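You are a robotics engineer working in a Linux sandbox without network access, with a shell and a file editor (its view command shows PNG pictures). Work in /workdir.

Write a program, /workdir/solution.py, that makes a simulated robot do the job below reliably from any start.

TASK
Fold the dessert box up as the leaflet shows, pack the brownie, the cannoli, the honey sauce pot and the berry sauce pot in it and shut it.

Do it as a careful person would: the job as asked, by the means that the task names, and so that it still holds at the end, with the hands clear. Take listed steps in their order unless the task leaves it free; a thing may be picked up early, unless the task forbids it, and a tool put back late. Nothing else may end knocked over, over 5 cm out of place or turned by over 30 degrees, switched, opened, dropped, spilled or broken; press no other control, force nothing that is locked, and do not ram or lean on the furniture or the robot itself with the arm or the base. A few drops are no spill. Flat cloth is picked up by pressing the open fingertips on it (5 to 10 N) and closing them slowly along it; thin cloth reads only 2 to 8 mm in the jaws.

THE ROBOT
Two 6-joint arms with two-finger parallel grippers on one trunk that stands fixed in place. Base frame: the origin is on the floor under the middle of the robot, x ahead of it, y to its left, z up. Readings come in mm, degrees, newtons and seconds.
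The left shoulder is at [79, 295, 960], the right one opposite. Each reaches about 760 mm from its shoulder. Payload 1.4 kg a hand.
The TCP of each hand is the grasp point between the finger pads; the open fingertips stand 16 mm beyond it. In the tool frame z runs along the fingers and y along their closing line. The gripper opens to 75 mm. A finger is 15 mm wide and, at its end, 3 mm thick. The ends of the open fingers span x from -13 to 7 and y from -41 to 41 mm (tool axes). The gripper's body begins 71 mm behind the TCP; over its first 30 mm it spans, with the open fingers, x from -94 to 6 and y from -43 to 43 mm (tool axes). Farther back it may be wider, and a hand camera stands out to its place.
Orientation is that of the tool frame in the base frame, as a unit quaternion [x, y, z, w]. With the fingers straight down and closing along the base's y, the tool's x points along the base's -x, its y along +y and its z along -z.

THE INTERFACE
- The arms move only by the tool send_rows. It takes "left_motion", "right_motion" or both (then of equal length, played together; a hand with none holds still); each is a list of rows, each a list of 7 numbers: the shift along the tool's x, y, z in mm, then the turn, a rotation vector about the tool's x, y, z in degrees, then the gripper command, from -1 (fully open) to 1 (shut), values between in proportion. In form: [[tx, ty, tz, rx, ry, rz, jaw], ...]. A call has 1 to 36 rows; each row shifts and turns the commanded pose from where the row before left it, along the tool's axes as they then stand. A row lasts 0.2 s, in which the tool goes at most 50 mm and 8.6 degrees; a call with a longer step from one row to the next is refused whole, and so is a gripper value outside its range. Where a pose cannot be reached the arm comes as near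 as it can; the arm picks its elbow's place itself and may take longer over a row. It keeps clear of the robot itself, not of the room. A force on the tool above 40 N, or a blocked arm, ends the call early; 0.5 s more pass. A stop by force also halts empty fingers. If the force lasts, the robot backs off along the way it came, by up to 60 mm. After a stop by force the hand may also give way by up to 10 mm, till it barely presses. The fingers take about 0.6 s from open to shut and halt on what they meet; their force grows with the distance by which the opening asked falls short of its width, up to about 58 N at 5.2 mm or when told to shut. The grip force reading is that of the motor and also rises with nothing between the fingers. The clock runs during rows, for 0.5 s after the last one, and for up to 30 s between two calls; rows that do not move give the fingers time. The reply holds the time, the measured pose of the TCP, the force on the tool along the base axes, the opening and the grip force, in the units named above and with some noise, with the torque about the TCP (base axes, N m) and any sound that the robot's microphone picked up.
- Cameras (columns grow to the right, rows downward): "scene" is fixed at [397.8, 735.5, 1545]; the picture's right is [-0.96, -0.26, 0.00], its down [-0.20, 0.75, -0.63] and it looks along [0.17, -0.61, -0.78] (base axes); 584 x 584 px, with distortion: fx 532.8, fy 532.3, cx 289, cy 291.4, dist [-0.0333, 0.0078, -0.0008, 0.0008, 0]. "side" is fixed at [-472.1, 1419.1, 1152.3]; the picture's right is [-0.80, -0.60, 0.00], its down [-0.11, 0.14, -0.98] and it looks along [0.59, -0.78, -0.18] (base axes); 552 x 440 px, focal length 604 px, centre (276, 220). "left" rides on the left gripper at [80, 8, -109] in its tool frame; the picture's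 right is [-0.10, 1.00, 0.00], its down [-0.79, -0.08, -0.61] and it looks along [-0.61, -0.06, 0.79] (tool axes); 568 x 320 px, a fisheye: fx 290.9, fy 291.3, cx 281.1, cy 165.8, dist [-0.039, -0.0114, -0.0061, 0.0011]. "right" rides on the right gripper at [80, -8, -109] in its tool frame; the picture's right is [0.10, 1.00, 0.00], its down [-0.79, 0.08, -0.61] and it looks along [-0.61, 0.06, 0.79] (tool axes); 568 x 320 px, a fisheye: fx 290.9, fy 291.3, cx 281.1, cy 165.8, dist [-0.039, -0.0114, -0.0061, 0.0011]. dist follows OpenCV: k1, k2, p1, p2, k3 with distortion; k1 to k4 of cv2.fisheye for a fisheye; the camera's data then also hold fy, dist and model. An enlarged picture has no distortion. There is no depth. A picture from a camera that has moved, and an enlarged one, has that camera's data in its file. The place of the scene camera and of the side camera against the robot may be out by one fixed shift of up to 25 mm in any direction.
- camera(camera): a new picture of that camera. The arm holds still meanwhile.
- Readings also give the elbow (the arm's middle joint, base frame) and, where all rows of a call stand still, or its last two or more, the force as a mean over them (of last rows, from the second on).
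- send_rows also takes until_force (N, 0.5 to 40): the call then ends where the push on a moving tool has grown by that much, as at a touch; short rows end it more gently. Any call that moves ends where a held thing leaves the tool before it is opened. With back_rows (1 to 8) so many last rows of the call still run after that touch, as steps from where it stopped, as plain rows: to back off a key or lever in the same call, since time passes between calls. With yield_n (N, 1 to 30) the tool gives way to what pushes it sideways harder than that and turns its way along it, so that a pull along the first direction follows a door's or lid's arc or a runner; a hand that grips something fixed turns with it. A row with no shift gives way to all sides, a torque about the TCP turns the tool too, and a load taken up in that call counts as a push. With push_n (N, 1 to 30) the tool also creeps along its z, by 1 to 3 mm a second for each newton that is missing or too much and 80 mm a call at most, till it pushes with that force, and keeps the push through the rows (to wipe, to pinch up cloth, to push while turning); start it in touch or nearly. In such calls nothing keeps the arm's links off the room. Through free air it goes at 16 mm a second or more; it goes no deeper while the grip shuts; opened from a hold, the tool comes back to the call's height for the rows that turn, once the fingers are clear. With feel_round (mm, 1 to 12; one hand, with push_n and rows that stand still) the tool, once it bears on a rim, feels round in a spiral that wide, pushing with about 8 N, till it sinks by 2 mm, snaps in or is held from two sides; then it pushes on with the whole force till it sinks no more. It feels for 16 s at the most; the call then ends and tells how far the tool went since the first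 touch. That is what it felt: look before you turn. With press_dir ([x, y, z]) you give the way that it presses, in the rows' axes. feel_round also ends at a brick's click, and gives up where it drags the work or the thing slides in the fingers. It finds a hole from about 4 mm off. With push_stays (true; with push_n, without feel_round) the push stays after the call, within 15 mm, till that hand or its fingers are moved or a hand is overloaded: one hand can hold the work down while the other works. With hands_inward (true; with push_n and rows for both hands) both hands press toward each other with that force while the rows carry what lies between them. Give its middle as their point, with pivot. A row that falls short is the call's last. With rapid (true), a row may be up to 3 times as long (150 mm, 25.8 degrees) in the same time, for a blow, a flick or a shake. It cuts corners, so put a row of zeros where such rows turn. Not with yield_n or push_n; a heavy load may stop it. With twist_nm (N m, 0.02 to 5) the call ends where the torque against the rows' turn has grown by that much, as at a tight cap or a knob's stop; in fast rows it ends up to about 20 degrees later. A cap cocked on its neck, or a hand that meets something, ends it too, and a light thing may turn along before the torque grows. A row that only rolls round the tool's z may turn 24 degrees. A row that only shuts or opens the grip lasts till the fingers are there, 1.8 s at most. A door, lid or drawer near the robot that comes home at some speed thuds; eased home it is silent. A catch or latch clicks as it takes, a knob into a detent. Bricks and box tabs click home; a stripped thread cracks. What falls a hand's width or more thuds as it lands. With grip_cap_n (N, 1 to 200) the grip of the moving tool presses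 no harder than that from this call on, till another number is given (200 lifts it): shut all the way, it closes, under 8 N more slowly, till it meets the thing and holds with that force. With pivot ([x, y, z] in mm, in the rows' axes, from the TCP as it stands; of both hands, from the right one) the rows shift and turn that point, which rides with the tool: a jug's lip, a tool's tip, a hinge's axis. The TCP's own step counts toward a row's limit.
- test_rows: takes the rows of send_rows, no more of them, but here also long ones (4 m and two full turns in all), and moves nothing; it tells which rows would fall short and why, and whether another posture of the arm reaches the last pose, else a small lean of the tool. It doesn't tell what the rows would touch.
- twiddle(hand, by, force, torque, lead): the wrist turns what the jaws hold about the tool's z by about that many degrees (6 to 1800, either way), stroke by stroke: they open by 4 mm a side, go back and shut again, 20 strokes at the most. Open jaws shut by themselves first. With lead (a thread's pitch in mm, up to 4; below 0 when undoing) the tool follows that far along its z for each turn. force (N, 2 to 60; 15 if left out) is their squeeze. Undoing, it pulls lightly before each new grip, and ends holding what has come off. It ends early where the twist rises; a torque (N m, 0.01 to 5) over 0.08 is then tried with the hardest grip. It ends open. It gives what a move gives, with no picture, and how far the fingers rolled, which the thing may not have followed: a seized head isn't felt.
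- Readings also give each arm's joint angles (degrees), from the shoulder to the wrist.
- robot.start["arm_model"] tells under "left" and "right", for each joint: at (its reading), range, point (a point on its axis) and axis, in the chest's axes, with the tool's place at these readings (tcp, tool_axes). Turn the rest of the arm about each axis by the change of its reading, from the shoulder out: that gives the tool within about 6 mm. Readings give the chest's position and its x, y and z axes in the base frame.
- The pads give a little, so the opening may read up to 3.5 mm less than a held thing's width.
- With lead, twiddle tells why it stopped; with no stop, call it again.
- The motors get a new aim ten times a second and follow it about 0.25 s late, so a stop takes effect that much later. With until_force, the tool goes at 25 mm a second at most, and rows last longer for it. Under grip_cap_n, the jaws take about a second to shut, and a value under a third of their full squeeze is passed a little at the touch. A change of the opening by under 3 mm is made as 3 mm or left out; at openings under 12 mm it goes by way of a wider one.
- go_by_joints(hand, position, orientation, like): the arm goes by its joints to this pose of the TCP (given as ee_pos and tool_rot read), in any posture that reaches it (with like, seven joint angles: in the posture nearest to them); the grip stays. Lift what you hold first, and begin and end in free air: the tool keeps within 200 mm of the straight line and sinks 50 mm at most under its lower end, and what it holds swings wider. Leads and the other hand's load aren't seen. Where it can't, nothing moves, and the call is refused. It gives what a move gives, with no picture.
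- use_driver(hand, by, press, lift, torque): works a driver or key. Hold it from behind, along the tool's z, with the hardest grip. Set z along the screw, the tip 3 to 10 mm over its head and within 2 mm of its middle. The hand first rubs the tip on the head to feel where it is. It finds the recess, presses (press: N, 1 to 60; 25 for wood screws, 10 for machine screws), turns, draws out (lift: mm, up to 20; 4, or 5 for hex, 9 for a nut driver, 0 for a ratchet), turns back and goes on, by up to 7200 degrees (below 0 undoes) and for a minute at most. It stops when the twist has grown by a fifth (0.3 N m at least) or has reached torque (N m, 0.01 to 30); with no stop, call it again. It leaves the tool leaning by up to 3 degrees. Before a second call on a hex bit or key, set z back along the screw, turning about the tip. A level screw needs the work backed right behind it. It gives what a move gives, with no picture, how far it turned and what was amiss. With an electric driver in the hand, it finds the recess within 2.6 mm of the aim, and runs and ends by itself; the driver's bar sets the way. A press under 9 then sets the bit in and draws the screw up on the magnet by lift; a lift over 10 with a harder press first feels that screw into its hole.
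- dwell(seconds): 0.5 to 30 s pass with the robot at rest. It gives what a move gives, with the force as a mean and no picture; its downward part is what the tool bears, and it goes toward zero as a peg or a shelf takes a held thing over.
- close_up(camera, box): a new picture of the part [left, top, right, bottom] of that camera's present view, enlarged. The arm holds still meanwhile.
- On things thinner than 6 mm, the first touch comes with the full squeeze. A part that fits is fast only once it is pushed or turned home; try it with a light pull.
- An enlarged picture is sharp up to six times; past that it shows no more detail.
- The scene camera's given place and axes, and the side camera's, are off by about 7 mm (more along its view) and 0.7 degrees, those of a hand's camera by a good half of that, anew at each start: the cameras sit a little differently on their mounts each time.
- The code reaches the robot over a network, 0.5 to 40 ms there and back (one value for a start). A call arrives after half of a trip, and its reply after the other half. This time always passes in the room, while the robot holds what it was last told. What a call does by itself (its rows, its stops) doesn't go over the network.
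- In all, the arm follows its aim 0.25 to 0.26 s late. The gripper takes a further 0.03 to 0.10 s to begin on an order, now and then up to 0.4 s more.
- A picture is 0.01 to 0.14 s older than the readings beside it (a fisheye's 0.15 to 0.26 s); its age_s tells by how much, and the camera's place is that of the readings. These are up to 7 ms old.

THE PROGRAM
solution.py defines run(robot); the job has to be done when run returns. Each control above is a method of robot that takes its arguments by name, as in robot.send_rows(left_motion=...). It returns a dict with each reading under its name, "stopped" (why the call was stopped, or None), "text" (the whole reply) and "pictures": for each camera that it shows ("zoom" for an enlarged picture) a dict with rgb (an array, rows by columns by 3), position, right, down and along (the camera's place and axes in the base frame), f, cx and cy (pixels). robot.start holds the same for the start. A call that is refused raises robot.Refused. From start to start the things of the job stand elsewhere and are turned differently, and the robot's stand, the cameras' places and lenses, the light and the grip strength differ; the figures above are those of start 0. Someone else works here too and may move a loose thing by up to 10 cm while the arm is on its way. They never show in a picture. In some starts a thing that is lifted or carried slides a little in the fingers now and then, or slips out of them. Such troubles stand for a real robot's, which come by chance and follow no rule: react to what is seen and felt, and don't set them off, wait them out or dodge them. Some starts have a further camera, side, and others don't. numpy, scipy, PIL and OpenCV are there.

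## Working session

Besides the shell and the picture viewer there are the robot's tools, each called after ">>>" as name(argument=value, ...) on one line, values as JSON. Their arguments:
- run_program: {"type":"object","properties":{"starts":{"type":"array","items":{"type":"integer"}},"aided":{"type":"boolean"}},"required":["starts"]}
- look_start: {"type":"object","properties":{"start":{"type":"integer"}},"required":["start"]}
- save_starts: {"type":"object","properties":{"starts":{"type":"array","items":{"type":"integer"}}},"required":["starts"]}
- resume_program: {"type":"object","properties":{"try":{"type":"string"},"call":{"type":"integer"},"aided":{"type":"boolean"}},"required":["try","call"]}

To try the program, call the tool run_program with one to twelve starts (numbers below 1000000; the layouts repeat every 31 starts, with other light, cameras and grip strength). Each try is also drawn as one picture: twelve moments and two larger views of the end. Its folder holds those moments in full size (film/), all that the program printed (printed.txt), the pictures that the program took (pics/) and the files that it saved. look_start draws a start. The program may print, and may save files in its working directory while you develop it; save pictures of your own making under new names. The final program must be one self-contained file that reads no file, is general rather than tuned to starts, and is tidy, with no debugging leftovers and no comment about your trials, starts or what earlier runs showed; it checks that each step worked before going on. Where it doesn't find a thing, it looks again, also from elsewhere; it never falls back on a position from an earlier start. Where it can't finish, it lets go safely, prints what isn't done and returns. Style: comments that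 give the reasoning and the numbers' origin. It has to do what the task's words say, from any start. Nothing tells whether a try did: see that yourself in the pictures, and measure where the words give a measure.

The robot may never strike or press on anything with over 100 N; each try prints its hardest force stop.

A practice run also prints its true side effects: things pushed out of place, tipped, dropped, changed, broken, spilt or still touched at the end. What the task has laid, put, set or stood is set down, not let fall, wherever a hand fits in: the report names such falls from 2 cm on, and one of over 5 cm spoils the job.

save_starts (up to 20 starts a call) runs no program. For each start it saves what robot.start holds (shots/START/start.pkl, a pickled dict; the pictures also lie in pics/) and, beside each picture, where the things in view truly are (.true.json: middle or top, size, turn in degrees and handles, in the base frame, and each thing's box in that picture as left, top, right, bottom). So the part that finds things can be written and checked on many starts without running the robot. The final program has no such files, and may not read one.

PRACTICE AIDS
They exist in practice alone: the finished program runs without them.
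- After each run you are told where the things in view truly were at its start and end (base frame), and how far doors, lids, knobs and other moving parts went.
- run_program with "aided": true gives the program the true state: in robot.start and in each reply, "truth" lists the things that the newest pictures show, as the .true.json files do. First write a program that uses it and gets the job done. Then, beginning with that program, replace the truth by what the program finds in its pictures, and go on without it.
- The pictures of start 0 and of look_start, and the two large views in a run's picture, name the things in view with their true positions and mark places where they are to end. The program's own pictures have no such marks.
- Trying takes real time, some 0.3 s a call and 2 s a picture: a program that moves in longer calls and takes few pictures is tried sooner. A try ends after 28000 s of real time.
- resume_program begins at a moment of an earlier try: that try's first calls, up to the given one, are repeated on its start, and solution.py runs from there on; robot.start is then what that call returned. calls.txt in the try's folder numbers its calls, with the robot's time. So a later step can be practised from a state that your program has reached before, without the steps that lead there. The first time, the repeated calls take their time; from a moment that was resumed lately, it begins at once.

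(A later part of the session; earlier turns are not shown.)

```bash
cd /workdir; ls; wc -c dev/c*.py; cat dev/c6_job.py
```

```text
__pycache__
dev
mk.sh
pics
runs
shots
solution.py
start0
 22261 dev/c0_core.py
  5275 dev/c1_box.py
  8007 dev/c2_flat.py
 11999 dev/c2_gfit.py
 10378 dev/c3_plan.py
 16225 dev/c4_paths.py
  5894 dev/c4_wares.py
 10662 dev/c5_see.py
 34633 dev/c6_job.py
   613 dev/ckj.py
  1507 dev/cl.py
127454 total


# ---------------------------------------------------------------- the job

# Where the arms reach the box best (x, y, yaw), from scanning their joints' room over the table.
# The search for a place begins there.
FOR_BACK = 385, 146, 50
FOR_FLAP = {'right': (420, 215, -4), 'left': (410, 90, 10)}
FOR_ROLL = {'right': (410, 130, 5), 'left': (410, 90, 10)}
FOR_PACKING = 415, 70, 15
FOR_SHUTTING = 435, 110, -20


class Job(Looker):

    def __init__(self, robot):
        super().__init__(robot)
        self.packed, self.way_back = set(), []
        self.tries = {}     # of each step: the options and places tried so far
        self.snagged = 0    # how often a side flap has caught on a wing of the lid

    # ------------------------------------------------------------ trying, and trying again

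    def attempt(self, action, creases):
        """Do something, then look at the creases that it may have changed."""
        self.options, self.places = self.tries.setdefault(repr(action), ([], []))
        try:
            action()
            if self.grip and self.grip.arm.width < 1:
                raise Failed('the box has slipped out of the hand')
        except Failed as why:
            print('trying again:', why)
            self.free_hands()
        if self.table:
            self.sense(creases)
            self.places.append(self.box.place)

    def until(self, done, action, *creases, tries=6):
        for count in range(tries + 1):
            if done(count):
                return
            if count < tries:
                self.attempt(action, creases)
        raise Failed('it did not take in %d tries' % tries)

    def folds(self, crease, least):
        """The pictures give an angle to a few degrees, so each further try earns some benefit of doubt."""
        return lambda count: self.box.angles[crease] >= least - 2 * max(count - 1, 0)

    def expect(self, angles):
        self.box = self.box.folded(angles)

    def free_hands(self):
        """Put back what is being carried, and draw back each hand that does not hold the box."""
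        if self.grip and self.grip.arm.width < 1:
            self.grip = None
        for arm in self.arms if self.table else []:
            try:
                if len(arm.load):
                    self.travel(arm, self.way_back[0])
                    self.move({arm: self.way_back[1:]}, 60)
                near = resting(arm).to_box(self.box) < 20 or arm.pose()[0][2] < TABLE + 60
                if near and not (self.grip and self.grip.arm is arm):
                    self.let_go(arm, min(75, arm.width + 20) if arm.width > 1 else 0)
            except Failed as why:
                print('drawing back:', why)
            arm.load = arm.load[:0]

    def best(self, plan):
        if plan.score < -25:
            raise Failed('no posture keeps clear')
        self.options += map(repr, plan.option if isinstance(plan.option, list) else [plan.option])
        return plan.option

    def beside(self, arm):
        return resting(self.other(arm))

    # ------------------------------------------------------------ holding and sliding the box

    def take(self, grip):
        arm, (above, around, shut) = grip.arm, grip.approach(self.box)
        self.options.append(repr(grip))
        self.park(self.other(arm))
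        self.approach(arm, above)
        self.move({arm: [around]}, 120)
        self.settle(arm, 4)
        self.move({arm: [shut]}, 60, wait=3, grip_cap_n=200)
        if not (1 < arm.width < 7 if grip.wall == 'front' else 6 < arm.width < 15):
            raise Failed('the pinch on the %s wall is %.0f mm wide' % (grip.wall, arm.width))
        self.grip = grip
        self.move({arm: [grip.pose(self.box, min(90, self.box.angles['front'] + 24), 3), grip.pose(self.box, 90, 4)]}, 100)
        self.expect({'front': 90})

    def release(self):
        """Let go of the box. A front wall that will spring back is first eased part of the way."""
        grip, self.grip, loose = self.grip, None, not self.locked
        if grip:
            def path(angle):
                return [grip.pose(self.box, angle, 3), drawn_back(grip.pose(self.box, angle), 50)]
            eased = loose and grip.height > 10 and self.choose(grip.arm, [(0, 65), (6, 78), (12, 90)], path).option
            self.move({grip.arm: path(eased)[:1] if eased else [grip.pose(self.box)]}, 100)
            self.let_go(grip.arm, 50 if loose else 38)
            self.expect({'front': 50 if loose else 90})
            self.sense(['front'] if loose else [])

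    def carry(self, way):
        grip = self.grip
        self.park(self.other(grip.arm))
        if grip.arm.lost:
            self.regain(grip.arm)
        self.move({grip.arm: [grip.pose(box, 90, 1) for box in way]}, 100, wait=1, grip_cap_n=200)
        self.box = way[-1].folded({'front': 90})

    def plan_fetch(self, options, way):
        """The best of these grips of one hand for sliding the box along a way."""
        def path(grip):
            return ((grip.approach(self.box) if grip is not self.grip else []) + [grip.pose(box) for box in way[::2]]
                    + [drawn_back(grip.pose(way[-1]), 50)])
        arm, from_lid = options[0][1].arm, partial(self.box.distance, names=UPPER)
        return self.choose(arm, [(price + max(crowding(arm, step, from_lid) for step in grip.approach(self.box)), grip)
                                 for price, grip in options], path)

    def bring(self, place):
        """Slide the box to a place with whichever hand can, and let go. A wrist turns only so far,
        so a long way may take several grips."""
        for _ in range(4):
            if np.abs(place - self.box.place).max() < 1:
                break
            whole = self.route(place)

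            def best_leg(choices):
                plans = [(self.plan_fetch(options, way), way) for way in (whole, whole[:7], whole[:5], whole[:3]) for options in choices]
                return max(plans, key=lambda pair: min(pair[0].score, 5) + pair[0].score / 10 + 3 * len(pair[1]))
            plan, way = best_leg([[(0, self.grip)]]) if self.grip else (None, None)
            if not plan or plan.score < -20:
                self.release()
                plan, way = best_leg([grips(arm, 'front') for arm in self.arms])
                self.take(self.best(plan))
            self.carry(way)
            self.release()
            if way is whole:
                break
        self.release()

    def arrange(self, liked, work, holder=None, wall='front', angle=90):
        """Get the box to a place where `work(box, beside)` finds a good plan. There it is pressed
        on the table by the holder's pinch, or left to stand."""
        kept = self.grip if self.grip and (self.grip.arm, self.grip.wall) == (holder, wall) else None

        def rate(box):
            def held(grip):
                return [grip.pose(box, 90, 20)] + ([] if kept else [grip.approach(box)[1], grip.pose(box, lift=55)])
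            if kept:
                hold = self.choose(holder, [(0, kept)], held)
                return min(hold.score, work(box, hold.sweep).score) if hold.score > -30 else hold.score, kept
            plan = work(box, None)
            if not holder or plan.score < -30:
                return plan.score, None
            hold = self.choose(holder, grips(holder, wall), held, plan.sweep, [box], UPPER)
            return min(plan.score, hold.score), hold.option
        place, grip = self.site(np.array(liked), rate)
        if not holder:
            return self.bring(place)
        if not kept:
            self.release()
            if self.plan_fetch([(0, grip)], self.route(place)).score < 0:
                self.bring(place)
            self.take(grip)
        far = np.abs(place - self.box.place).max() > 1
        if far:
            self.carry(self.route(place))
        if far or not kept or abs(self.box.angles['front'] - angle) > 5 or not holder.force.any():
            self.move({holder: [grip.pose(self.box, angle, 19)]}, 60, wait=1)
            self.expect({'front': angle})
            self.sense()

    # ------------------------------------------------------------ front wall and back wall

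    def plan_stroke(self, arm, box, out, thumbs, top):
        options = [(i + abs(along) / 5, (np.array(thumb), (side, along)))
                   for i, thumb in enumerate(thumbs) for side in (1, -1) for along in (0, -10, 10, -20, 20)]
        return self.choose(arm, options, lambda o: stroke_path(box, out, o[0], top, o[1]))

    def curl(self, arm, out, option, top, squeezes, closed):
        """Raise a panel that lies flat, stroke by stroke: squeeze its edge, roll the hand, open and
        roll back. The squeeze begins light, so that the card does not buckle or slide."""
        box, (thumb, posture) = self.box, option
        at = partial(stroke, box, out, posture)
        self.approach(arm, at(thumb + 45 * Z, DIP, 75))
        aim = thumb.copy()
        for height in (14, 4):
            self.move({arm: [at(aim + height * Z, DIP, 75)]}, 70)
            aim[:2] -= 0.8 * (box.tip(arm, -out) - thumb)[:2]
        self.move({arm: [at(aim, DIP, 75, 4), at(aim, DIP, 75, 21)]}, 40)
        thumb = np.array([*box.tip(arm, -out)[:2], CARD])
        for count, squeeze in enumerate(squeezes):
            press = 21 if squeeze < 20 else 17      # with a hard squeeze's share, the robot would feel 40 N
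            self.move({arm: [at(thumb, DIP, arm.width - 5, press, 0)]}, 60, wait=4, grip_cap_n=squeeze)
            if arm.width > closed:
                self.move({arm: [at(thumb, top, arm.width, press, 0)]}, 65, wait=2)
            if arm.width < 22 and count == 0 and box.angles['front' if out[0] < 0 else 'flap'] < 20:
                raise Failed('the finger has slipped off the edge of the card')
            if arm.width < closed or count + 1 == len(squeezes):
                return partial(at, thumb)
            # The opening thumb bumps down, so the hand eases off first.
            self.move({arm: [at(thumb, top, arm.width, 13, 0), at(thumb, top, arm.width, 13, 75),
                             at(thumb, DIP, min(75, arm.width + 12), 15, 75)]}, 85)

    def raise_front(self):
        """Curl the front wall up till the jaws pinch it; it stays at about 46 degrees."""
        thumbs = [(-60, y, CARD) for y in (55, 35, -40)]
        plans = {arm: self.plan_stroke(arm, self.box, -X, thumbs, 38) for arm in self.arms}
        arm = max(self.arms, key=lambda arm: plans[arm].score + 3 * arm.side)
        thumb, (side, along) = option = self.best(plans[arm])
        self.curl(arm, -X, option, 38, (13, 14, 20, 20, 20, 24, 24), 10)
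        if not 1 < arm.width < 10:
            raise Failed('the front wall has not come up')
        self.grip = Grip(arm, 'front', side, -along, thumb[1], 4)
        self.box = self.grip.locate(self.box).folded({'front': 90})
        self.move({arm: [self.grip.pose(self.box, 90, 6)]}, 60, wait=2, grip_cap_n=40)

    def plan_flap(self, box):
        return self.plan_stroke(self.left, box, X, [(246, 40, CARD), (246, 10, CARD)], 48)

    def plan_back(self, box):
        """Plans of the left hand for swinging and bending the back wall, and of the right for holding."""
        towards = azimuth(box([20, -190, 0]) - self.right.points[0]) - box.place[2]
        options = [(i + tilt / 20 + abs(aside) / 35, (point, towards + aside, tilt, roll))
                   for i, point in enumerate([(20, -190), (20, -215), (45, -205), (-15, -185)])
                   for tilt, aside in [*product((15, 28), (0, -35, 35)), (40, 0), (50, 0)] for roll in (0, -45, 45, -90, 90)]
        hold = partial(self.choose, self.right, options, partial(hold_path, box), panels=UPPER + ['back'],
                       boxes=[box.folded({'back': a, 'flap': 65}) for a in range(80, 161, 16)])
        roughly = follow(self.right, hold_path(box, ((20, -200), towards, 35, 0)))
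        beside = roughly and Sweep(self.right, roughly)
        leans = (0, -10, 10, -20, 20, -30)
        swing = self.choose(self.left, [(abs(a) / 10, (k, a)) for k in (1, -1) for a in leans],
                            lambda o: sum(swing_parts(box, o), [])[1::2], beside)
        over = self.choose(self.left, [(abs(a) / 10 + abs(t - 10) / 10, (k, a, t)) for k in (1, -1) for a in leans for t in (10, 0, 20)],
                           lambda o: ends(over_parts(box.folded({'back': 45}), o))[:-1], beside)
        work = together(swing, over)
        return work, hold(work.sweep) if work.score > -30 else work

    def arrange_for_back(self):
        def work(box, _):
            plans = [self.plan_flap(box)] if box.angles['flap'] < 50 else []
            if not plans or plans[0].score > -30:
                plans += self.plan_back(box)
            plan = min(plans, key=lambda plan: plan.score)
            return plan._replace(score=plan.score - max(372 - box.p[0], 0) / 1.5)      # a folded arm presses badly
        self.arrange(FOR_BACK, work)

    def raise_flap(self):
        """The back wall has no free edge to take it by, so the tuck flap is creased now, as a handle."""
        self.arrange_for_back()
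        arm = self.left
        at = self.curl(arm, X, self.best(self.plan_flap(self.box)), 48, (13, 13, 14, 14, 16, 18), 22)
        self.dwell(3)
        self.move({arm: [at(48, arm.width, 21, 60), at(20, 60, 12), at(10, 60)]}, 100)
        p, R = arm.true(arm.goal)[:2]
        self.move({arm: [(p + 85 * Z, R, 70)]}, 150)
        self.expect({'flap': 66})

    def raise_back(self):
        """The right hand holds the blank down by its side flap; the left bends the back wall to 160."""
        self.arrange_for_back()
        left, right, box = *self.arms, self.box
        work, hold = self.plan_back(box)
        (swing, over), (above, press) = self.best(work), hold_path(box, self.best(hold))
        self.approach(right, above)
        self.move({right: [(press[0] + 14 * Z, press[1], 0)]}, 120)
        p = press[0] - 0.8 * (right.pose()[0] - press[0]) * [1, 1, 0]      # make up for what the soft joints missed
        self.move({right: [(p, press[1], 0), (p, *press[1:])]}, 50)
        if box.angles['back'] < 30:
            above, around, pinch, up, down = swing_parts(box, swing)
            self.travel(left, above[0])
            self.move({left: around}, 100)
            self.move({left: pinch}, 60, wait=3, grip_cap_n=200)
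            if not 1 < left.width < 7:
                raise Failed('the pinch has missed the tuck flap')
            self.move({left: up}, 150)
            self.dwell(3)
            self.move({left: down}, 170)
            self.let_go(left, 60, 75)
            self.expect({'back': 44, 'flap': 62})
< truncated lines 307-395 >
...wn and press on the fold: its two tabs click home at about 25 N."""
        self.arrange(FOR_ROLL[arm.name], partial(self.plan_roll, arm), *self.holder(arm), 90 if self.locked else 94)
        box, name, self.clicks = self.box, arm.name, 0
        parts = roll_parts(box, arm, self.best(self.plan_roll(arm, box, self.beside(arm))))
        self.travel(arm, parts[0][0])
        self.move({arm: parts[1]}, 120, grip_cap_n=200)
        self.push(arm, parts[2:4], 120, 12)
        self.move({arm: parts[4]}, 50, persist=True)
        for _ in range(4):      # the tabs scrape over the floor; lifting a little between squeezes frees them
            self.move({arm: parts[5]}, 60, wait=3, persist=True)
            if arm.width < 11.5:
                break
        else:
            raise Failed('the inner wall has jammed')
        p, R = arm.pose()
        on = partial(palm, box, arm, arm.side * box.local(p + R @ [6, 0, -45])[1])
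        try:
            # The tabs are over their slots only while the jaws are shut, but then the pads' friction
            # takes up much of the push. So the jaws open a little and shut again under the load.
            self.move({arm: [on(4, -3, 0), on(26, -4, 0)]}, 45, wait=3, grip_cap_n=8)
            for force, squeeze in ((27, 8), (29, 12), (31, 8), (31, 18)):
                if self.clicks < 2:
                    self.move({arm: [on(force, -4, 14)]}, 45, wait=2, grip_cap_n=squeeze)
                if self.clicks < 2:
                    self.move({arm: [on(force, -4, 0)]}, 45, wait=6)
            p, R = on(0, 0, 34)[:2]
            self.move({arm: [on(0, 0, 34, 5), (p - 85 * R[:, 2] + 15 * Z, R, 34)]}, 150)
        finally:
            if self.clicks >= 2:
                self.locked.add(name)
                self.expect({name + ' ' + part: 90 for part in ('outer', 'top', 'inner', 'front ear', 'back ear')})
                self.expect({'front': 90, 'back': 89})

    def fold_side(self, arm):
        """An ear that stands out by more than 15 degrees wedges the side flap down."""
        name = arm.name
        outer, ears = name + ' outer', {wall: '%s %s ear' % (name, wall) for wall in ('back', 'front')}

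        def lifted():
            angles = self.box.angles
            return angles[outer] > 28 and angles[outer] + angles[name + ' top'] + angles[name + ' inner'] > 75
        if self.box.angles['lid'] > (3 if self.locked else 8):      # its wing would catch the side flap
            self.attempt(partial(self.lean_lid, arm), ['lid'] if self.locked else ['back', 'lid'])
        for _ in range(14):
            out = [wall for wall, ear in ears.items() if self.box.angles[ear] < 75]
            if lifted():
                self.attempt(partial(self.roll_side, arm), [outer])
            elif out:
                self.attempt(partial(self.fold_ear, arm, out[0]), [ears[out[0]]])
            else:
                self.attempt(partial(self.lift_side, arm), [outer])
                if not lifted():
                    self.sense(list(ears.values()))
            if name in self.locked:
                return
        raise Failed('the %s wall has not locked' % name)

    # ------------------------------------------------------------ packing

    def plan_lean(self, arm, box, beside):
        options = [(abs(towards - 55) / 10 + abs(tilt - 65) / 10, (-arm.side * towards, tilt, roll))
                   for towards in (55, 45, 65) for tilt in (65, 55, 75) for roll in (0, 30, -30)]
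        return self.choose(arm, options, lambda o: ends(lean_parts(box, arm, not self.locked, o)), beside,
                           [box.folded({'lid': -32})], [arm.name + ' top', arm.name + ' wing', 'flap'])

    def lean_lid(self, arm):
        self.arrange(FOR_FLAP[arm.name], partial(self.plan_lean, arm), *self.holder(arm))
        parts = lean_parts(self.box, arm, not self.locked, self.best(self.plan_lean(arm, self.box, self.beside(arm))))
        self.travel(arm, parts[0][0])
        self.move({arm: parts[1]}, 120)
        self.push(arm, parts[2:5], 80, 8)
        self.dwell(5)
        self.move({arm: parts[5]}, 120)
        self.expect({'lid': -14} if self.locked else {'back': 78, 'lid': 0})

    def make_room(self):
        """The tuck flap hangs over the box, in the way of the wrist; so the lid is leant back for packing."""
        for _ in range(2):
            if self.box.angles['lid'] > -9:
                self.attempt(partial(self.lean_lid, self.left), ['lid'])

    def plan_packing(self, box, _):
        plans = []
        for name in WARES.keys() - self.packed:
            plans += [self.choose(self.right, [(0, 15)], lambda tilt: pack_path(box, name, tilt, WARES[name].width + 10), None, [box], UPPER),
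                      self.plan_pick(name, *self.wares[name], box)]
        return min(plans, key=lambda plan: plan.score)

    def plan_pick(self, name, foot, yaw, box):
        """Tilted much as the thing will be set down. The cannoli's long side and a side of the
        brownie lie along `heading`."""
        arm, away = self.right, azimuth(foot - self.right.points[0])
        if name == 'cannoli':
            options = [(abs(lean + 16) / 5 + abs(tilt - 12) / 10, (heading, tilt, lean))
                       for heading in (yaw, yaw + 180) for lean in (-8, -16, -24, -30) for tilt in (0, 12, 24)]
        elif name == 'brownie':
            options = [(abs(tilt - 32) / 4, (yaw + 90 * k, tilt, 0)) for k in range(4) for tilt in (24, 32, 40)]
        else:
            options = [(abs(tilt - 17) / 4 + abs(aside) / 30, (away + aside, tilt, 0))
                       for aside in (0, -30, 30, -60, 60, -90, 90) for tilt in (7, 17, 27, 35)]
        others = [ware_balls(other, *self.wares[other]) for other in WARES.keys() - self.packed - {name}]
        for balls in others:
            options = [(price + crowding(arm, clasp(foot, *o, WARES[name].gap), lambda p: (cdist(p, balls[:, :3]) - balls[:, 3]).min(1)), o)
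                       for price, o in options]
        return self.choose(arm, options, lambda o: [clasp(foot + up * Z, *o, 70) for up in (75, 0)], None, [box], things=False)

    def pick(self, name):
        """Take a thing up, having seen it twice on the way down; returns the hand's tilt."""
        arm, ware, gap = self.right, WARES[name], WARES[name].gap
        option, planned = self.best(self.plan_pick(name, *self.wares[name], self.box)), self.wares[name][1]

        def at(up, gap):
            foot, heading = self.wares[name]
            return clasp(foot + up * Z, option[0] + (heading - planned + 45) % 90 - 45, *option[1:], gap)
        self.park(self.left)
        self.travel(arm, drawn_back(at(0, gap), 85))
        for back in (85, 45):
            self.move({arm: [drawn_back(at(0, gap), back)]}, 100, wait=1)
            if not self.spot(name, self.look(arm), self.wares[name][0], 22):
                raise Failed('the %s is not where it was' % name)
        self.move({arm: [at(24, gap)]}, 100)
        self.settle(arm)
        self.move({arm: [at(4, gap)]}, 60)
        self.settle(arm)
        self.move({arm: [at(0, gap)]}, 30)
        self.move({arm: [at(0, 0)]}, wait=9, grip_cap_n=ware.squeeze)
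        if not ware.width - 9 < arm.width < ware.width + 9:
            raise Failed('the jaws are %.0f mm wide on the %s' % (arm.width, name))
        arm.load = ware_balls(name, -17 * Z, 0)
        self.way_back = [at(80, 0), at(0, 0)]
        self.move({arm: self.way_back[:1]}, 100)
        return option[1]

    def pack(self, name):
        """Before the first thing, and after a try that failed, the things are sought anew."""
        arm, ware = self.right, WARES[name]
        if self.places or not self.packed:
            self.release()
            self.find(WARES.keys() - self.packed)
            self.arrange(FOR_PACKING, self.plan_packing)
        try:
            tilt = self.pick(name)
            width, (above, *way, low, down) = arm.width, pack_path(self.box, name, tilt, 0)
            self.travel(arm, above)
            self.settle(arm)
            if arm.width < ware.width - 9:
                raise Failed('the %s has slipped out' % name)
        except Failed as why:
            if len(arm.load) and ('left the tool' in str(why) or arm.width < ware.width - 9):
                arm.load = arm.load[:0]
                if (np.abs(self.box.tip(arm)[:2]) < (45, 75)).all():
                    print('the %s has slipped out over the box' % name)
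                    self.packed.add(name)
            raise
        self.packed.add(name)       # from here on, it can only come down in the box
        try:
            for path, speed in ((way, 80), ([low], 50)):
                self.move({arm: path}, speed)
                self.settle(arm)
            self.move({arm: [down, (down[0] - 2 * Z, *down[1:])]}, 25, wait=1)
        except Failed as why:
            print('setting the %s down: %s' % (name, why))
        arm.load, (p, R) = arm.load[:0], arm.true(arm.goal)[:2]
        self.move({arm: [(p + up * Z, R, width + 11) for up in (0.5, 1, 1.5, 2)]}, 25, wait=1)
        higher = [step for step in [(down[0] + 25 * Z, down[1]), *way] if step[0][2] > p[2] + 10]
        self.move({arm: [(p, R, width + 11) for p, R, *_ in higher + [above]]}, 90)

    # ------------------------------------------------------------ the lid

    def plan_wing(self, arm, box, beside):
        options = [(abs(tilt - 70) / 8 + abs(aside) / 8, (tilt, aside)) for tilt in (70, 62, 78) for aside in (15, 0, -15)]
        return self.choose(arm, options, lambda o: ends(wing_parts(box, arm, o)), beside, [box], ['flap'])

    def fold_wing(self, arm):
        self.arrange(FOR_ROLL['left'] if arm is self.left else FOR_SHUTTING, partial(self.plan_wing, arm), *self.holder(arm))
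        parts = wing_parts(self.box, arm, self.best(self.plan_wing(arm, self.box, self.beside(arm))))
        self.travel(arm, parts[0][0])
        self.move({arm: parts[1]}, 120)
        self.settle(arm, 3)
        self.push(arm, parts[2:6], 100, 10)
        self.move({arm: parts[6]}, 80, wait=3, grip_cap_n=200)
        self.move({arm: parts[7]}, 60)
        self.dwell(6)
        self.move({arm: parts[8]}, 120)
        self.expect({arm.name + ' wing': 102, 'lid': 0})

    def plan_lower(self, box):
        return self.choose(self.left, [(abs(a + 30) / 10, a) for a in (-15, -30, -45)], lambda a: ends(lower_parts(box, a)))

    def plan_shut(self, box):
        """Plans of the left hand for the flap, and of the right for backing the box."""
        work = self.choose(self.left, [(abs(a + 20) / 10, (k, a)) for k in (1, -1) for a in (-15, -30)], lambda o: ends(shut_parts(box, o)))
        if work.score < -30:
            return work, work
        options = [(abs(towards - 105) / 15 + abs(tilt - 45) / 15 + abs(roll + 45) / 45, (towards, tilt, roll))
                   for towards in (90, 75, 105) for tilt in (30, 45, 60) for roll in (0, 45, -45)]
        return work, self.choose(self.right, options, lambda o: [back_stop(box, o, 25, up=38), back_stop(box, o, 15), back_stop(box, o, 0, 5)],
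                                 Sweep(self.left, work.sweep.steps[1:10]), [box], ['lid', 'right wing', 'right outer'])

    def arrange_for_lid(self):
        def work(box, _):
            plans = [self.plan_lower(box)] if box.angles['lid'] < 28 else []
            return min(plans + list(self.plan_shut(box.folded({'lid': max(38, box.angles['lid'])}))), key=lambda plan: plan.score)
        self.arrange(FOR_SHUTTING, work)

    def lower_lid(self):
        self.arrange_for_lid()
        arm = self.left
        above, over, down, away = lower_parts(self.box, self.best(self.plan_lower(self.box)))
        self.park(self.right)
        self.approach(arm, above[0])
        self.move({arm: over}, 100)
        self.settle(arm, 3)
        self.move({arm: down}, 60)
        self.dwell(4)
        self.move({arm: away}, 80)
        self.expect({'lid': 38, 'flap': 68})

    def shut_lid(self):
        left, right, box = *self.arms, self.box
        work, stop = self.plan_shut(box)
        parts, behind = shut_parts(box, self.best(work)), partial(back_stop, box, self.best(stop))
        self.approach(right, behind(25, up=38))
        self.move({right: [behind(15)]}, 100)
        self.settle(right, 3)
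        self.move({right: [behind(4)]}, 50)
        self.travel(left, parts[0][0])
        self.move({left: parts[1]}, 100)
        self.settle(left)
        onward, extra = box.R @ rot(-Y, 62) @ X, np.zeros(6)
        for part, force in zip(parts[2:9], (0.5, 2.5, 5, 5, 5, 5, 5)):
            self.move({left: [(*step[:3], step[3] + extra) for step in part], right: [behind(0, force)]}, 50, wait=1)
            extra[:3] += 0.6 * onward * (left.missing() @ onward)
        self.move({left: parts[9], right: [behind(), behind(12)]}, 50)
        self.move({left: parts[10]}, 50)
        self.dwell(5)
        self.move({left: parts[11]}, 80)
        self.move({right: [behind(25, up=38)]}, 100)
        self.expect({'lid': 90, 'flap': 90, 'left wing': 92, 'right wing': 92})

    # ------------------------------------------------------------ all of it

    def steps(self):
        """What is to be done, in order: each as its name and a function."""
        step = partial(partial, self.until)
        yield 'finding the blank', step(lambda _: self.table, self.look_round)
        yield 'the front wall', step(self.folds('front', 38), self.raise_front, 'front')
        yield 'the tuck flap', step(self.folds('flap', 52), self.raise_flap, 'flap')
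        yield 'the back wall', step(self.folds('back', 88), self.raise_back, 'back', 'left back ear', 'right back ear')
        for arm in self.arms[::-1]:
            yield 'the %s wall' % arm.name, partial(self.fold_side, arm)
        yield 'leaning the lid back', self.make_room
        for name in WARES:
            yield 'packing the ' + name, step(lambda _, name=name: name in self.packed, partial(self.pack, name))
        for arm in self.arms:
            yield 'the %s wing' % arm.name, step(self.folds(arm.name + ' wing', 94), partial(self.fold_wing, arm), arm.name + ' wing')
        yield 'lowering the lid', step(self.folds('lid', 28), self.lower_lid, 'lid')
        yield 'shutting the lid', step(self.folds('lid', 85), self.shut_lid, 'lid', 'flap')

    def finish(self):
        """Let go of everything and take the hands away."""
        for action in (self.release, self.free_hands, partial(self.park, self.left), partial(self.park, self.right)):
            try:
                action()
            except (Failed, self.robot.Refused) as why:
                print('taking the hands away:', why)


def run(robot):
    job = Job(robot)
    steps = list(job.steps())
    for i, (name, step) in enumerate(steps):
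        try:
            step()
        except (Failed, robot.Refused) as why:
            print('Stopped (%s). Not done: %s.' % (why, ', '.join(name for name, _ in steps[i:])))
            break
    else:
        print('The box is folded, packed and shut.')
    job.finish()
```

```bash
cd /workdir; cat dev/c4_paths.py
```

```text
# ---------------------------------------------------------------- the paths of the fingers

# A crease yields from about 14 degrees on, at 0.1 (ears) to 0.3 N m (walls, lid). Held for 5 s or
# more, it springs back to about 0.55 of the angle, so a right angle takes bending to 160.
# Most paths come in parts, between which the readings are looked at. Points and forces are in
# the box frame; an option is a choice of posture that does not change what the card feels.

class Grip:
    """A pinch on the front wall, or on the finished right wall, by which the box is held and slid."""

    def __init__(self, arm, wall, side, along, at, height=30):
        self.arm, self.wall, self.side, self.along, self.at, self.height = arm, wall, side, along, at, height

    def __repr__(self):
        return str((self.arm.name, self.wall, self.side, self.along, self.at))

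    def pose(self, box, angle=90, press=0, lift=0):
        """With the front wall at `angle`; `lift` raises this wall, tipping the box on its far edge."""
        force = -press * Z
        if self.wall == 'front':
            W = rot(Y, angle - 90)
            R = W @ rot(X, self.along) @ astride(-X, 0, self.side)
            p = np.array([-64, self.at, CARD / 2]) + W @ (self.height * Z)
            return box.pose(p + [128 - np.sqrt(128 ** 2 - lift ** 2), 0, lift], R, 0, None, force)
        # The moment moves the centre of pressure 60 mm in, or the left side would stand free.
        W, foot = rot(X, lift / 8), np.array([0, -104, 0])
        p = foot + W @ (np.array([self.at, -100, self.height]) - foot)
        R = W @ rot(Y, -self.along) @ astride(-Y, 0, -1)
        return box(p), box.R @ R, 0, np.r_[box.R @ force, box.R @ (-60 * press * X)]

    def approach(self, box):
        """Above the wall, astride it, and shut. A wall that leans out is taken more upright than it
        stands, so that the lower finger scoops it up."""
        angle = box.angles['front'] if self.wall == 'front' else 90
        shut = self.pose(box, min(90, angle + 24))
        p = self.pose(box, min(90, angle + 8))[0] if angle < 70 else self.pose(box, min(90, angle))[0]
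        around = p, shut[1], 50 if angle < 70 else 38, NO_FORCE
        return [drawn_back(around, 65), around, shut]

    def locate(self, box):
        """The box where the hand says that it is."""
        p, R = self.arm.pose()
        normal = box.R[:, 0 if self.wall == 'front' else 1]
        felt = R[:, 1] * np.sign(R[:, 1] @ normal)
        yaw = box.place[2] + (azimuth(felt) - azimuth(normal) + 180) % 360 - 180
        if self.wall == 'front':
            box = box.folded({'front': 90 - np.degrees(np.arcsin(felt[2]))})
        shift = p - self.pose(box.at((0, 0, yaw)), box.angles['front'])[0]
        return box.at((*shift[:2], yaw))


def grips(arm, wall):
    """Pinches that lean the hand away from the other one; the front wall's middle has a notch."""
    if wall == 'right':
        return [(abs(a - 35) / 10 + abs(x + 20) / 20, Grip(arm, wall, -1, a, x, 33))
                for a in (25, 35, 45) for x in (-15, -25, -35)]
    return [(abs(a - 25) / 10 + abs(y - 35) / 10, Grip(arm, wall, k, -arm.side * a, arm.side * y, 33))
            for k in (1, -1) for a in (0, 15, 25, 35, -15) for y in (35, 50, 65)]


DIP = -4.5      # a stroke begins at this angle, which presses the outer finger on the table


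def stroke(box, out, option, thumb, angle, gap, press=0, jaw=None):
    """One finger, the thumb, stands by a crease, and the other beyond the flat panel's edge. As the
    hand rolls about the thumb by `angle`, that finger takes the edge up with it. The hand also pulls
    a little inwards, which keeps the thumb from creeping onto the panel."""
    return box.pose(thumb, astride(out, -angle, *option), gap, -out, -press * (Z + 0.18 * out), jaw)


def stroke_path(box, out, thumb, top, option):
    at = partial(stroke, box, out, option)
    return [at(thumb + 45 * Z, DIP, 75), at(thumb, DIP, 75, 20), at(thumb, top, 60, 20)]


def swing_parts(box, option):
    """Pinch the raised tuck flap and swing it up and over: lid and back wall follow as one plate."""
    def at(plate, flap, force=0, gap=0, shift=0):
        p = np.array([64 + shift, 40, CARD / 2]) + rot(-Y, plate) @ (189.5 * X) + rot(-Y, flap) @ (22 * X)
        return box.pose(p, astride(X, 90 - flap, *option), gap, None, rot(-Y, plate) @ (force * Z))
    now = box.angles['back']
    around = at(now, np.interp(now, [0, 20, 95], [90, 100, 148]), gap=66, shift=8)
    up = [at(a, np.interp(a, [0, 20, 95], [90, 100, 148]), 1.6) for a in (10, 20, 35, 50, 65, 80, 95) if a > now]
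    return [[drawn_back(around, 60)], [around], [at(now, np.interp(now, [0, 20, 95], [90, 100, 148]))], up,
            [at(80, 140, 1), at(65, 128), at(52, 116)]]


def over_parts(box, option):
    """The leading finger of the open hand pushes that plate upright by its top, then slides down to
    the back wall and bends it over. It comes down late, as a low push would turn the blank about
    the holding finger; but before the ears meet the table, or the lid would bend instead."""
    side, along, tilt = option
    R, hinge, now = rot(X, along) @ astride(X, tilt, side), np.array([64, 40, CARD / 2]), box.angles['back']

    def at(angle, radius, force=0, out=0, up=0, inward=0):
        W = rot(-Y, angle)
        return box.pose(hinge + W @ [radius, 0, -4 - out] + up * Z, R, 75, -X, W @ [-inward, 0, force])

    def top(angle, force=0, out=0, up=-34):
        return box.pose(hinge + rot(-Y, angle) @ (190 * X) + [9 + out, 0, up], R, 75, -X, -force * X)
    start = min(now, 88)
    return [[top(start, 0, 27, 70)], [top(start, 0, 27), top(start, 1)],
            [top(a, 1.5) for a in (60, 75, 90) if a > start] + [at(100, 145, 1.5), at(108, 120, 1.7)],
            [at(120, 100, 2, inward=0.7)], [at(129, 72, 3.5, inward=1.5)], [at(135, 55, 5.5, inward=1.5)],
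            [at(143, 54, 8, inward=1)], [at(157, 54, 10)], [at(157, 54, 10)],
            [at(135, 54, 4), at(110, 54, 1), at(95, 54, 0, 15), at(90, 60, 0, 35, 70)]]


def hold_path(box, option):
    """Press the card on the table with the shut fingers; partly along them, as the wrist is weak across them."""
    point, towards, tilt, roll = option
    point, R = np.array([*point, CARD]), leaning(towards, tilt, roll)
    return [box.pose(point + 45 * Z, R, 0), box.pose(point, R, 0, None, 18 * unit(0.4 * R[:, 2] - 0.6 * Z))]


def ear_parts(box, arm, wall, option):
    """The shut fingers push an ear in, to 160 degrees: it comes to rest at 95 and creeps on to 82."""
    side, end, ear = arm.side, 1 if wall == 'back' else -1, '%s %s ear' % (arm.name, wall)
    first, last, tilt, roll, last_roll = option

    def at(angle, force, out=0, y=141):
        bent, t = box.folded({ear: angle, wall: min(box.angles[wall], 90)} if angle > 0 else {ear: angle}), np.clip(angle / 150, 0, 1)
        p = box.local(bent.on(ear, [end * (88 if wall == 'front' else 85), side * (134 if angle > 30 else y), -5 - out]))
        R = leaning(side * (first + t * (last - first)), tilt, side * (roll + t * (last_roll - roll)))
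        return box.pose(p, R, 0, None, box.R.T @ bent.frame(ear)[0] @ (force * Z))
    # A back ear has been bent backwards, so the fingers begin beyond its whole length and well
    # within its end. They push low, or its wall would lean in and wedge it on the side flap.
    if wall == 'back':
        (behind, *near), most = (at(0, 0, 66, 121), at(0, 0, 38, 121), at(0, 0, 15, 131)), 160
    else:
        (behind, *near), most = (at(0, 0, 20), at(0, 0, 15, 134)), 152
    return [[drawn_back(behind, 55)], [behind], [*near, at(0, 0.5), at(25, 1)], [at(50, 1.2), at(75, 1.2)],
            [at(95, 1.2), at(115, 1.2)], [at(135, 1.5), at(most, 1.8)], [at(most, 1.8)],
            [at(130, 1), at(100, 0), at(75, 0), at(65, 0, 25)]]


def sweep_parts(box, arm, option):
    """The shut fingers go under the side flap, lift it by its end and bend it over the ears. They
    follow the curve that the three creases take by themselves, or the flap would slide off them."""
    out, side = arm.side * Y, arm.side

    def at(z, y):
        return box.pose([-15, side * y, z], astride(out, 50, *option), 0)

    def on(outer, inner, tilt, radius=57, force=2.0):
        """On the inner wall; both angles are from the table."""
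        W, V = rot(cross(out, Z), outer), rot(cross(out, Z), inner)
        p = np.array([-15, side * 103, CARD / 2]) + W @ (65 * out) + V @ (radius * out - 4 * Z)
        return box.pose(p, astride(out, tilt, *option), 0, None, V @ (force * Z))
    return [[at(30, 275)], [at(13, 262), at(11, 226)], [on(12, 17, 50, force=1)], [on(30, 36, 50, force=1.3)],
            [on(52, 58, 50, force=1), on(72, 83, 50, force=1.5)], [on(90, 112, 50), on(90, 135, 48, 54)],
            [on(90, 165, 42, 52, 2.5)], [on(90, 197, 36, 50, 3)],
            [on(88, 160, 42, 52, 1), on(70, 125, 46, 54, 0), at(125, 160), at(150, 200)]]


def roll_parts(box, arm, option):
    """The leading finger of the open hand rolls the inner wall over the ears and down, while the
    trailing one keeps the outer wall upright; then the jaws shut on the double wall."""
    out, side, (along, first_along, x) = arm.side * Y, arm.side, option

    def on(outer, inner, tilt, gap=75, force=0.0, off=0, up=0):
        W, V = rot(cross(out, Z), outer), rot(cross(out, Z), inner)
        p = np.array([x, side * 103, CARD / 2 + up]) + W @ (65 * out) + V @ (52 * out - (6 + off) * Z)
        R = rot(Y, -np.interp(tilt, [0, 40], [along, first_along])) @ astride(out, tilt, side)
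        return box.pose(p, R, gap, -out, V @ (force * Z))

    def at(z, tilt, gap, inward, down, t=1.0, jaw=None):
        """By the trailing finger. The hand lies flatter as it sinks, to bring its palm over the fold."""
        R = rot(Y, -np.interp(tilt, [3, 40], [along + t * (42 - along), first_along])) @ astride(out, tilt, side)
        return box.pose([x + t * (36 - x), side * 105, z], R, gap, out, [0, -side * inward, -down], jaw)
    if box.angles[arm.name + ' inner'] < 30:
        upright = [[on(68, 125, 40, force=1.5), on(86, 160, 38, force=2)], [on(90, 184, 24, 70, 2.5)]]
    else:       # once rolled, the inner wall no longer brings the outer one up: it would jam on the ears
        upright = [[on(68, 125, 40), at(44, 40, 66, 7, 0, 0)], [at(48, 22, 64, 7, 0, 0)]]
    return [[on(45, 95, 40, off=20, up=30)], [on(45, 95, 40, off=10)], *upright,
            [at(55, 3, 58, 6, 2, 0), at(48, 0, 56, 6, 5, 0.2), at(42, -2, 52, 6, 6, 0.4), at(33, -3, 46, 6, 5, 0.7),
             at(22, -4, 38, 5, 3), at(16, -4, 32, 4, 1)],
            [at(15, -4, 20, 2, -1), at(15, -1, 9, 1, -3, jaw=0)]]


def palm(box, arm, y, force, tilt, gap, up=0):
    """With the fingers astride the double wall at y, the edge of the hand's body presses on its top."""
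    R = rot(Y, -48) @ astride(arm.side * Y, tilt, arm.side)
    edge, force = R @ [6, 0, -87], force * unit(0.45 * R[:, 2] - 0.55 * Z)
    tips = np.array([40, arm.side * y - 0.5 * edge[1], 69 + up - edge[2]])
    return box(tips), box.R @ R, gap, np.r_[box.R @ force, box.R @ cross(edge, force)]


def lean_parts(box, arm, loose, option):
    """The shut fingers push the lid back to 32 degrees; it rests at about 15. A back wall that is
    still loose gives instead, and then rests some 6 degrees farther back."""
    def at(angle, force=0.0, off=0):
        bent = box.folded({'lid': 0, 'back': 90 + 0.75 * angle} if loose else {'lid': angle, 'back': 90})
        p = box.local(bent.on('lid', [128 + 70, arm.side * 66, CARD + 3 + off]))
        return box.pose(p, leaning(*option), 0, None, rot(-Y, angle) @ ((0.6 if loose else 1) * force * X))
    now = max(box.angles['lid'] + box.angles['back'] - 90, 0)
    clear = drawn_back(at(now, 0, 25), 50)
    return [[clear], [at(now, 0, 15)], [at(0), at(-16, 3.5)], [at(-30, 4)], [at(-32, 4)], [at(-18, 1), at(-8, 0, 15), clear]]


def wing_parts(box, arm, option):
    """The far finger brings a wing round to the front, and the jaws pinch it flat on the lid: it
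    comes to rest at about 102. The lid gives forward by 12 degrees on the way, and is held
    forward in the pinch, which takes out its backward lean."""
    side, name, (tilt, aside) = arm.side, arm.name + ' wing', option

    def at(wing, lid, gap, force=0.0, off=0, depth=42, height=58, turned=0.0, back=91, jaw=None):
        bent = box.folded({name: wing, 'lid': lid, 'back': back})
        p = box.local(bent.on(name, [128 + height, side * (92 + depth), -off]))
        R = rot(Z, -side * turned * aside) @ rot(X, -side * tilt) @ astride(-X, 0, -side)
        return box.pose(p, R, gap, -X, force * (box.R.T @ bent.frame(name)[0] @ Z), jaw)
    now, lid = min(box.angles[name], 0), box.angles['lid']
    rest, held = 0.75 * lid, np.clip(-lid, 0, 12)
    behind = at(now, lid, 50, off=32, turned=1, back=box.angles['back'] - 3)
    return [[drawn_back(behind, 60)], [behind], [at(now, lid, 50, 1, 8, turned=1), at(20, rest + 11, 50, 2.2, 6, turned=1)],
            [at(45, rest + 13, 50, 3.5, 4, turned=1)], [at(70, rest + 8, 54, 4.5, 3, turned=0.5), at(95, rest, 54, 5, 2)],
            [at(115, rest - 2, 44, 5, 1, 38, 55), at(135, rest - 2, 32, 3, 0, 33, 52)],
            [at(155, rest, 20, 1, 0, 27, 48), at(178, rest, 6, 0, 0, 24, 46, jaw=0)],
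            [at(178, held, 6, -0.4 * held, 0, 24, 46, jaw=0)],
            [at(150, 0, 45, 0, 0, 27, 46), at(120, 0, 65, 0, 0, 30, 46), at(100, 0, 70, 0, 8, 34, 46),
             at(95, 0, 70, 0, 55, 34, 46)]]


def on_flap(box, lid, flap, depth, off):
    """A point before the tuck flap's outer face, `depth` from its crease, in the box frame."""
    return box.local(box.folded({'lid': lid, 'flap': flap, 'back': 90}).on('flap', [254 + depth, 0, -off]))


def lower_parts(box, towards):
    """A fingertip at the root of the tuck flap brings the lid down to 68 degrees; it rests at 38.
    It pushes mostly towards the lid's hinge, which keeps it from sliding and the box in place."""
    def at(lid, flap, off=0, inward=0.0, onward=0.0):
        return box.pose(on_flap(box, lid, flap, 15, 4 + off), leaning(towards, 40), 0, None,
                        rot(-Y, lid + 8) @ [-onward, 0, -inward])
    lid, flap = box.angles['lid'], box.angles['flap']
    way = [(14, 74, 0, 4, 1.5), (26, 74, 0, 4, 2), (38, 74, 0, 4, 2), (50, 72, 0, 3.5, 2), (60, 72, 0, 3, 2), (68, 72, 0, 3, 2)]
    return [[at(lid, flap, 40)], [at(lid, flap, 14)],
            [at(lid, flap), at(lid + 3, 70, 0, 3, 0.5)] + [at(*v) for v in way if v[0] > lid + 3],
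            [at(60, 68, 0, 2, 1), at(48, 68, 0, 1, 0.5), at(42, 68, 8), at(35, 68, 30)]]


def back_stop(box, option, off=0, force=0.0, up=0):
    """The shut fingers stand behind the back wall, touching it at its middle."""
    R, balls = leaning(*option), hand_balls(0, -1)
    centres = np.array([65.4, 0, 42]) + balls[:, :3] @ R.T
    behind_wall = (centres[:, 2] - balls[:, 3] / 2 < 66) & (centres[:, 1] > -104)
    depth = np.where(behind_wall, 65.4 + balls[:, 3] - centres[:, 0], -99)
    first = depth.argmax()
    return box.pose([65.4 + depth[first] + off, -centres[first, 1] - 5, 42 + up], R, 0, None, -force * X)


def shut_parts(box, option):
    """The near pad folds the tuck flap under to 115 degrees, leads it in behind the front wall,
    and the far fingertip presses the lid home."""
    def hand(tilt):
        return rot(-Y, tilt) @ rot(X, option[1]) @ astride(-X, 0, option[0])

    def at(lid, flap, inward=0.0, onward=0.0, off=0, tilt=30):
        return box.pose(on_flap(box, lid, flap, 40, off), hand(tilt), 55, -X, rot(-Y, lid + 17) @ [-onward, 0, -inward])

    def top(lid, force, up=0, tilt=12):
        return box.pose(np.array([64, 0, 65.4 + up]) + rot(-Y, lid) @ [3, 0, 75], hand(tilt), 75, X, -force * Z)
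    lid, flap = min(box.angles['lid'], 57), box.angles['flap']
    return [[at(lid, flap, off=55)], [at(lid, flap, off=16)], [at(lid, flap), at(lid, 80, 2.5)], [at(lid + 2, 98, 5)],
            [at(lid + 4, 115, 8)], [at(lid + 6, 115, 8, 0.5)], [at(max(lid + 6, 56), 115, 8, 1)], [at(63, 115, 8, 1.5)],
            [at(69, 112, 7.5, 2, tilt=27)], [top(70, 3, tilt=17), top(72, 3)], [top(82, 6), top(90, 14)],
            [top(90, 0), top(90, 0, 60)]]
```

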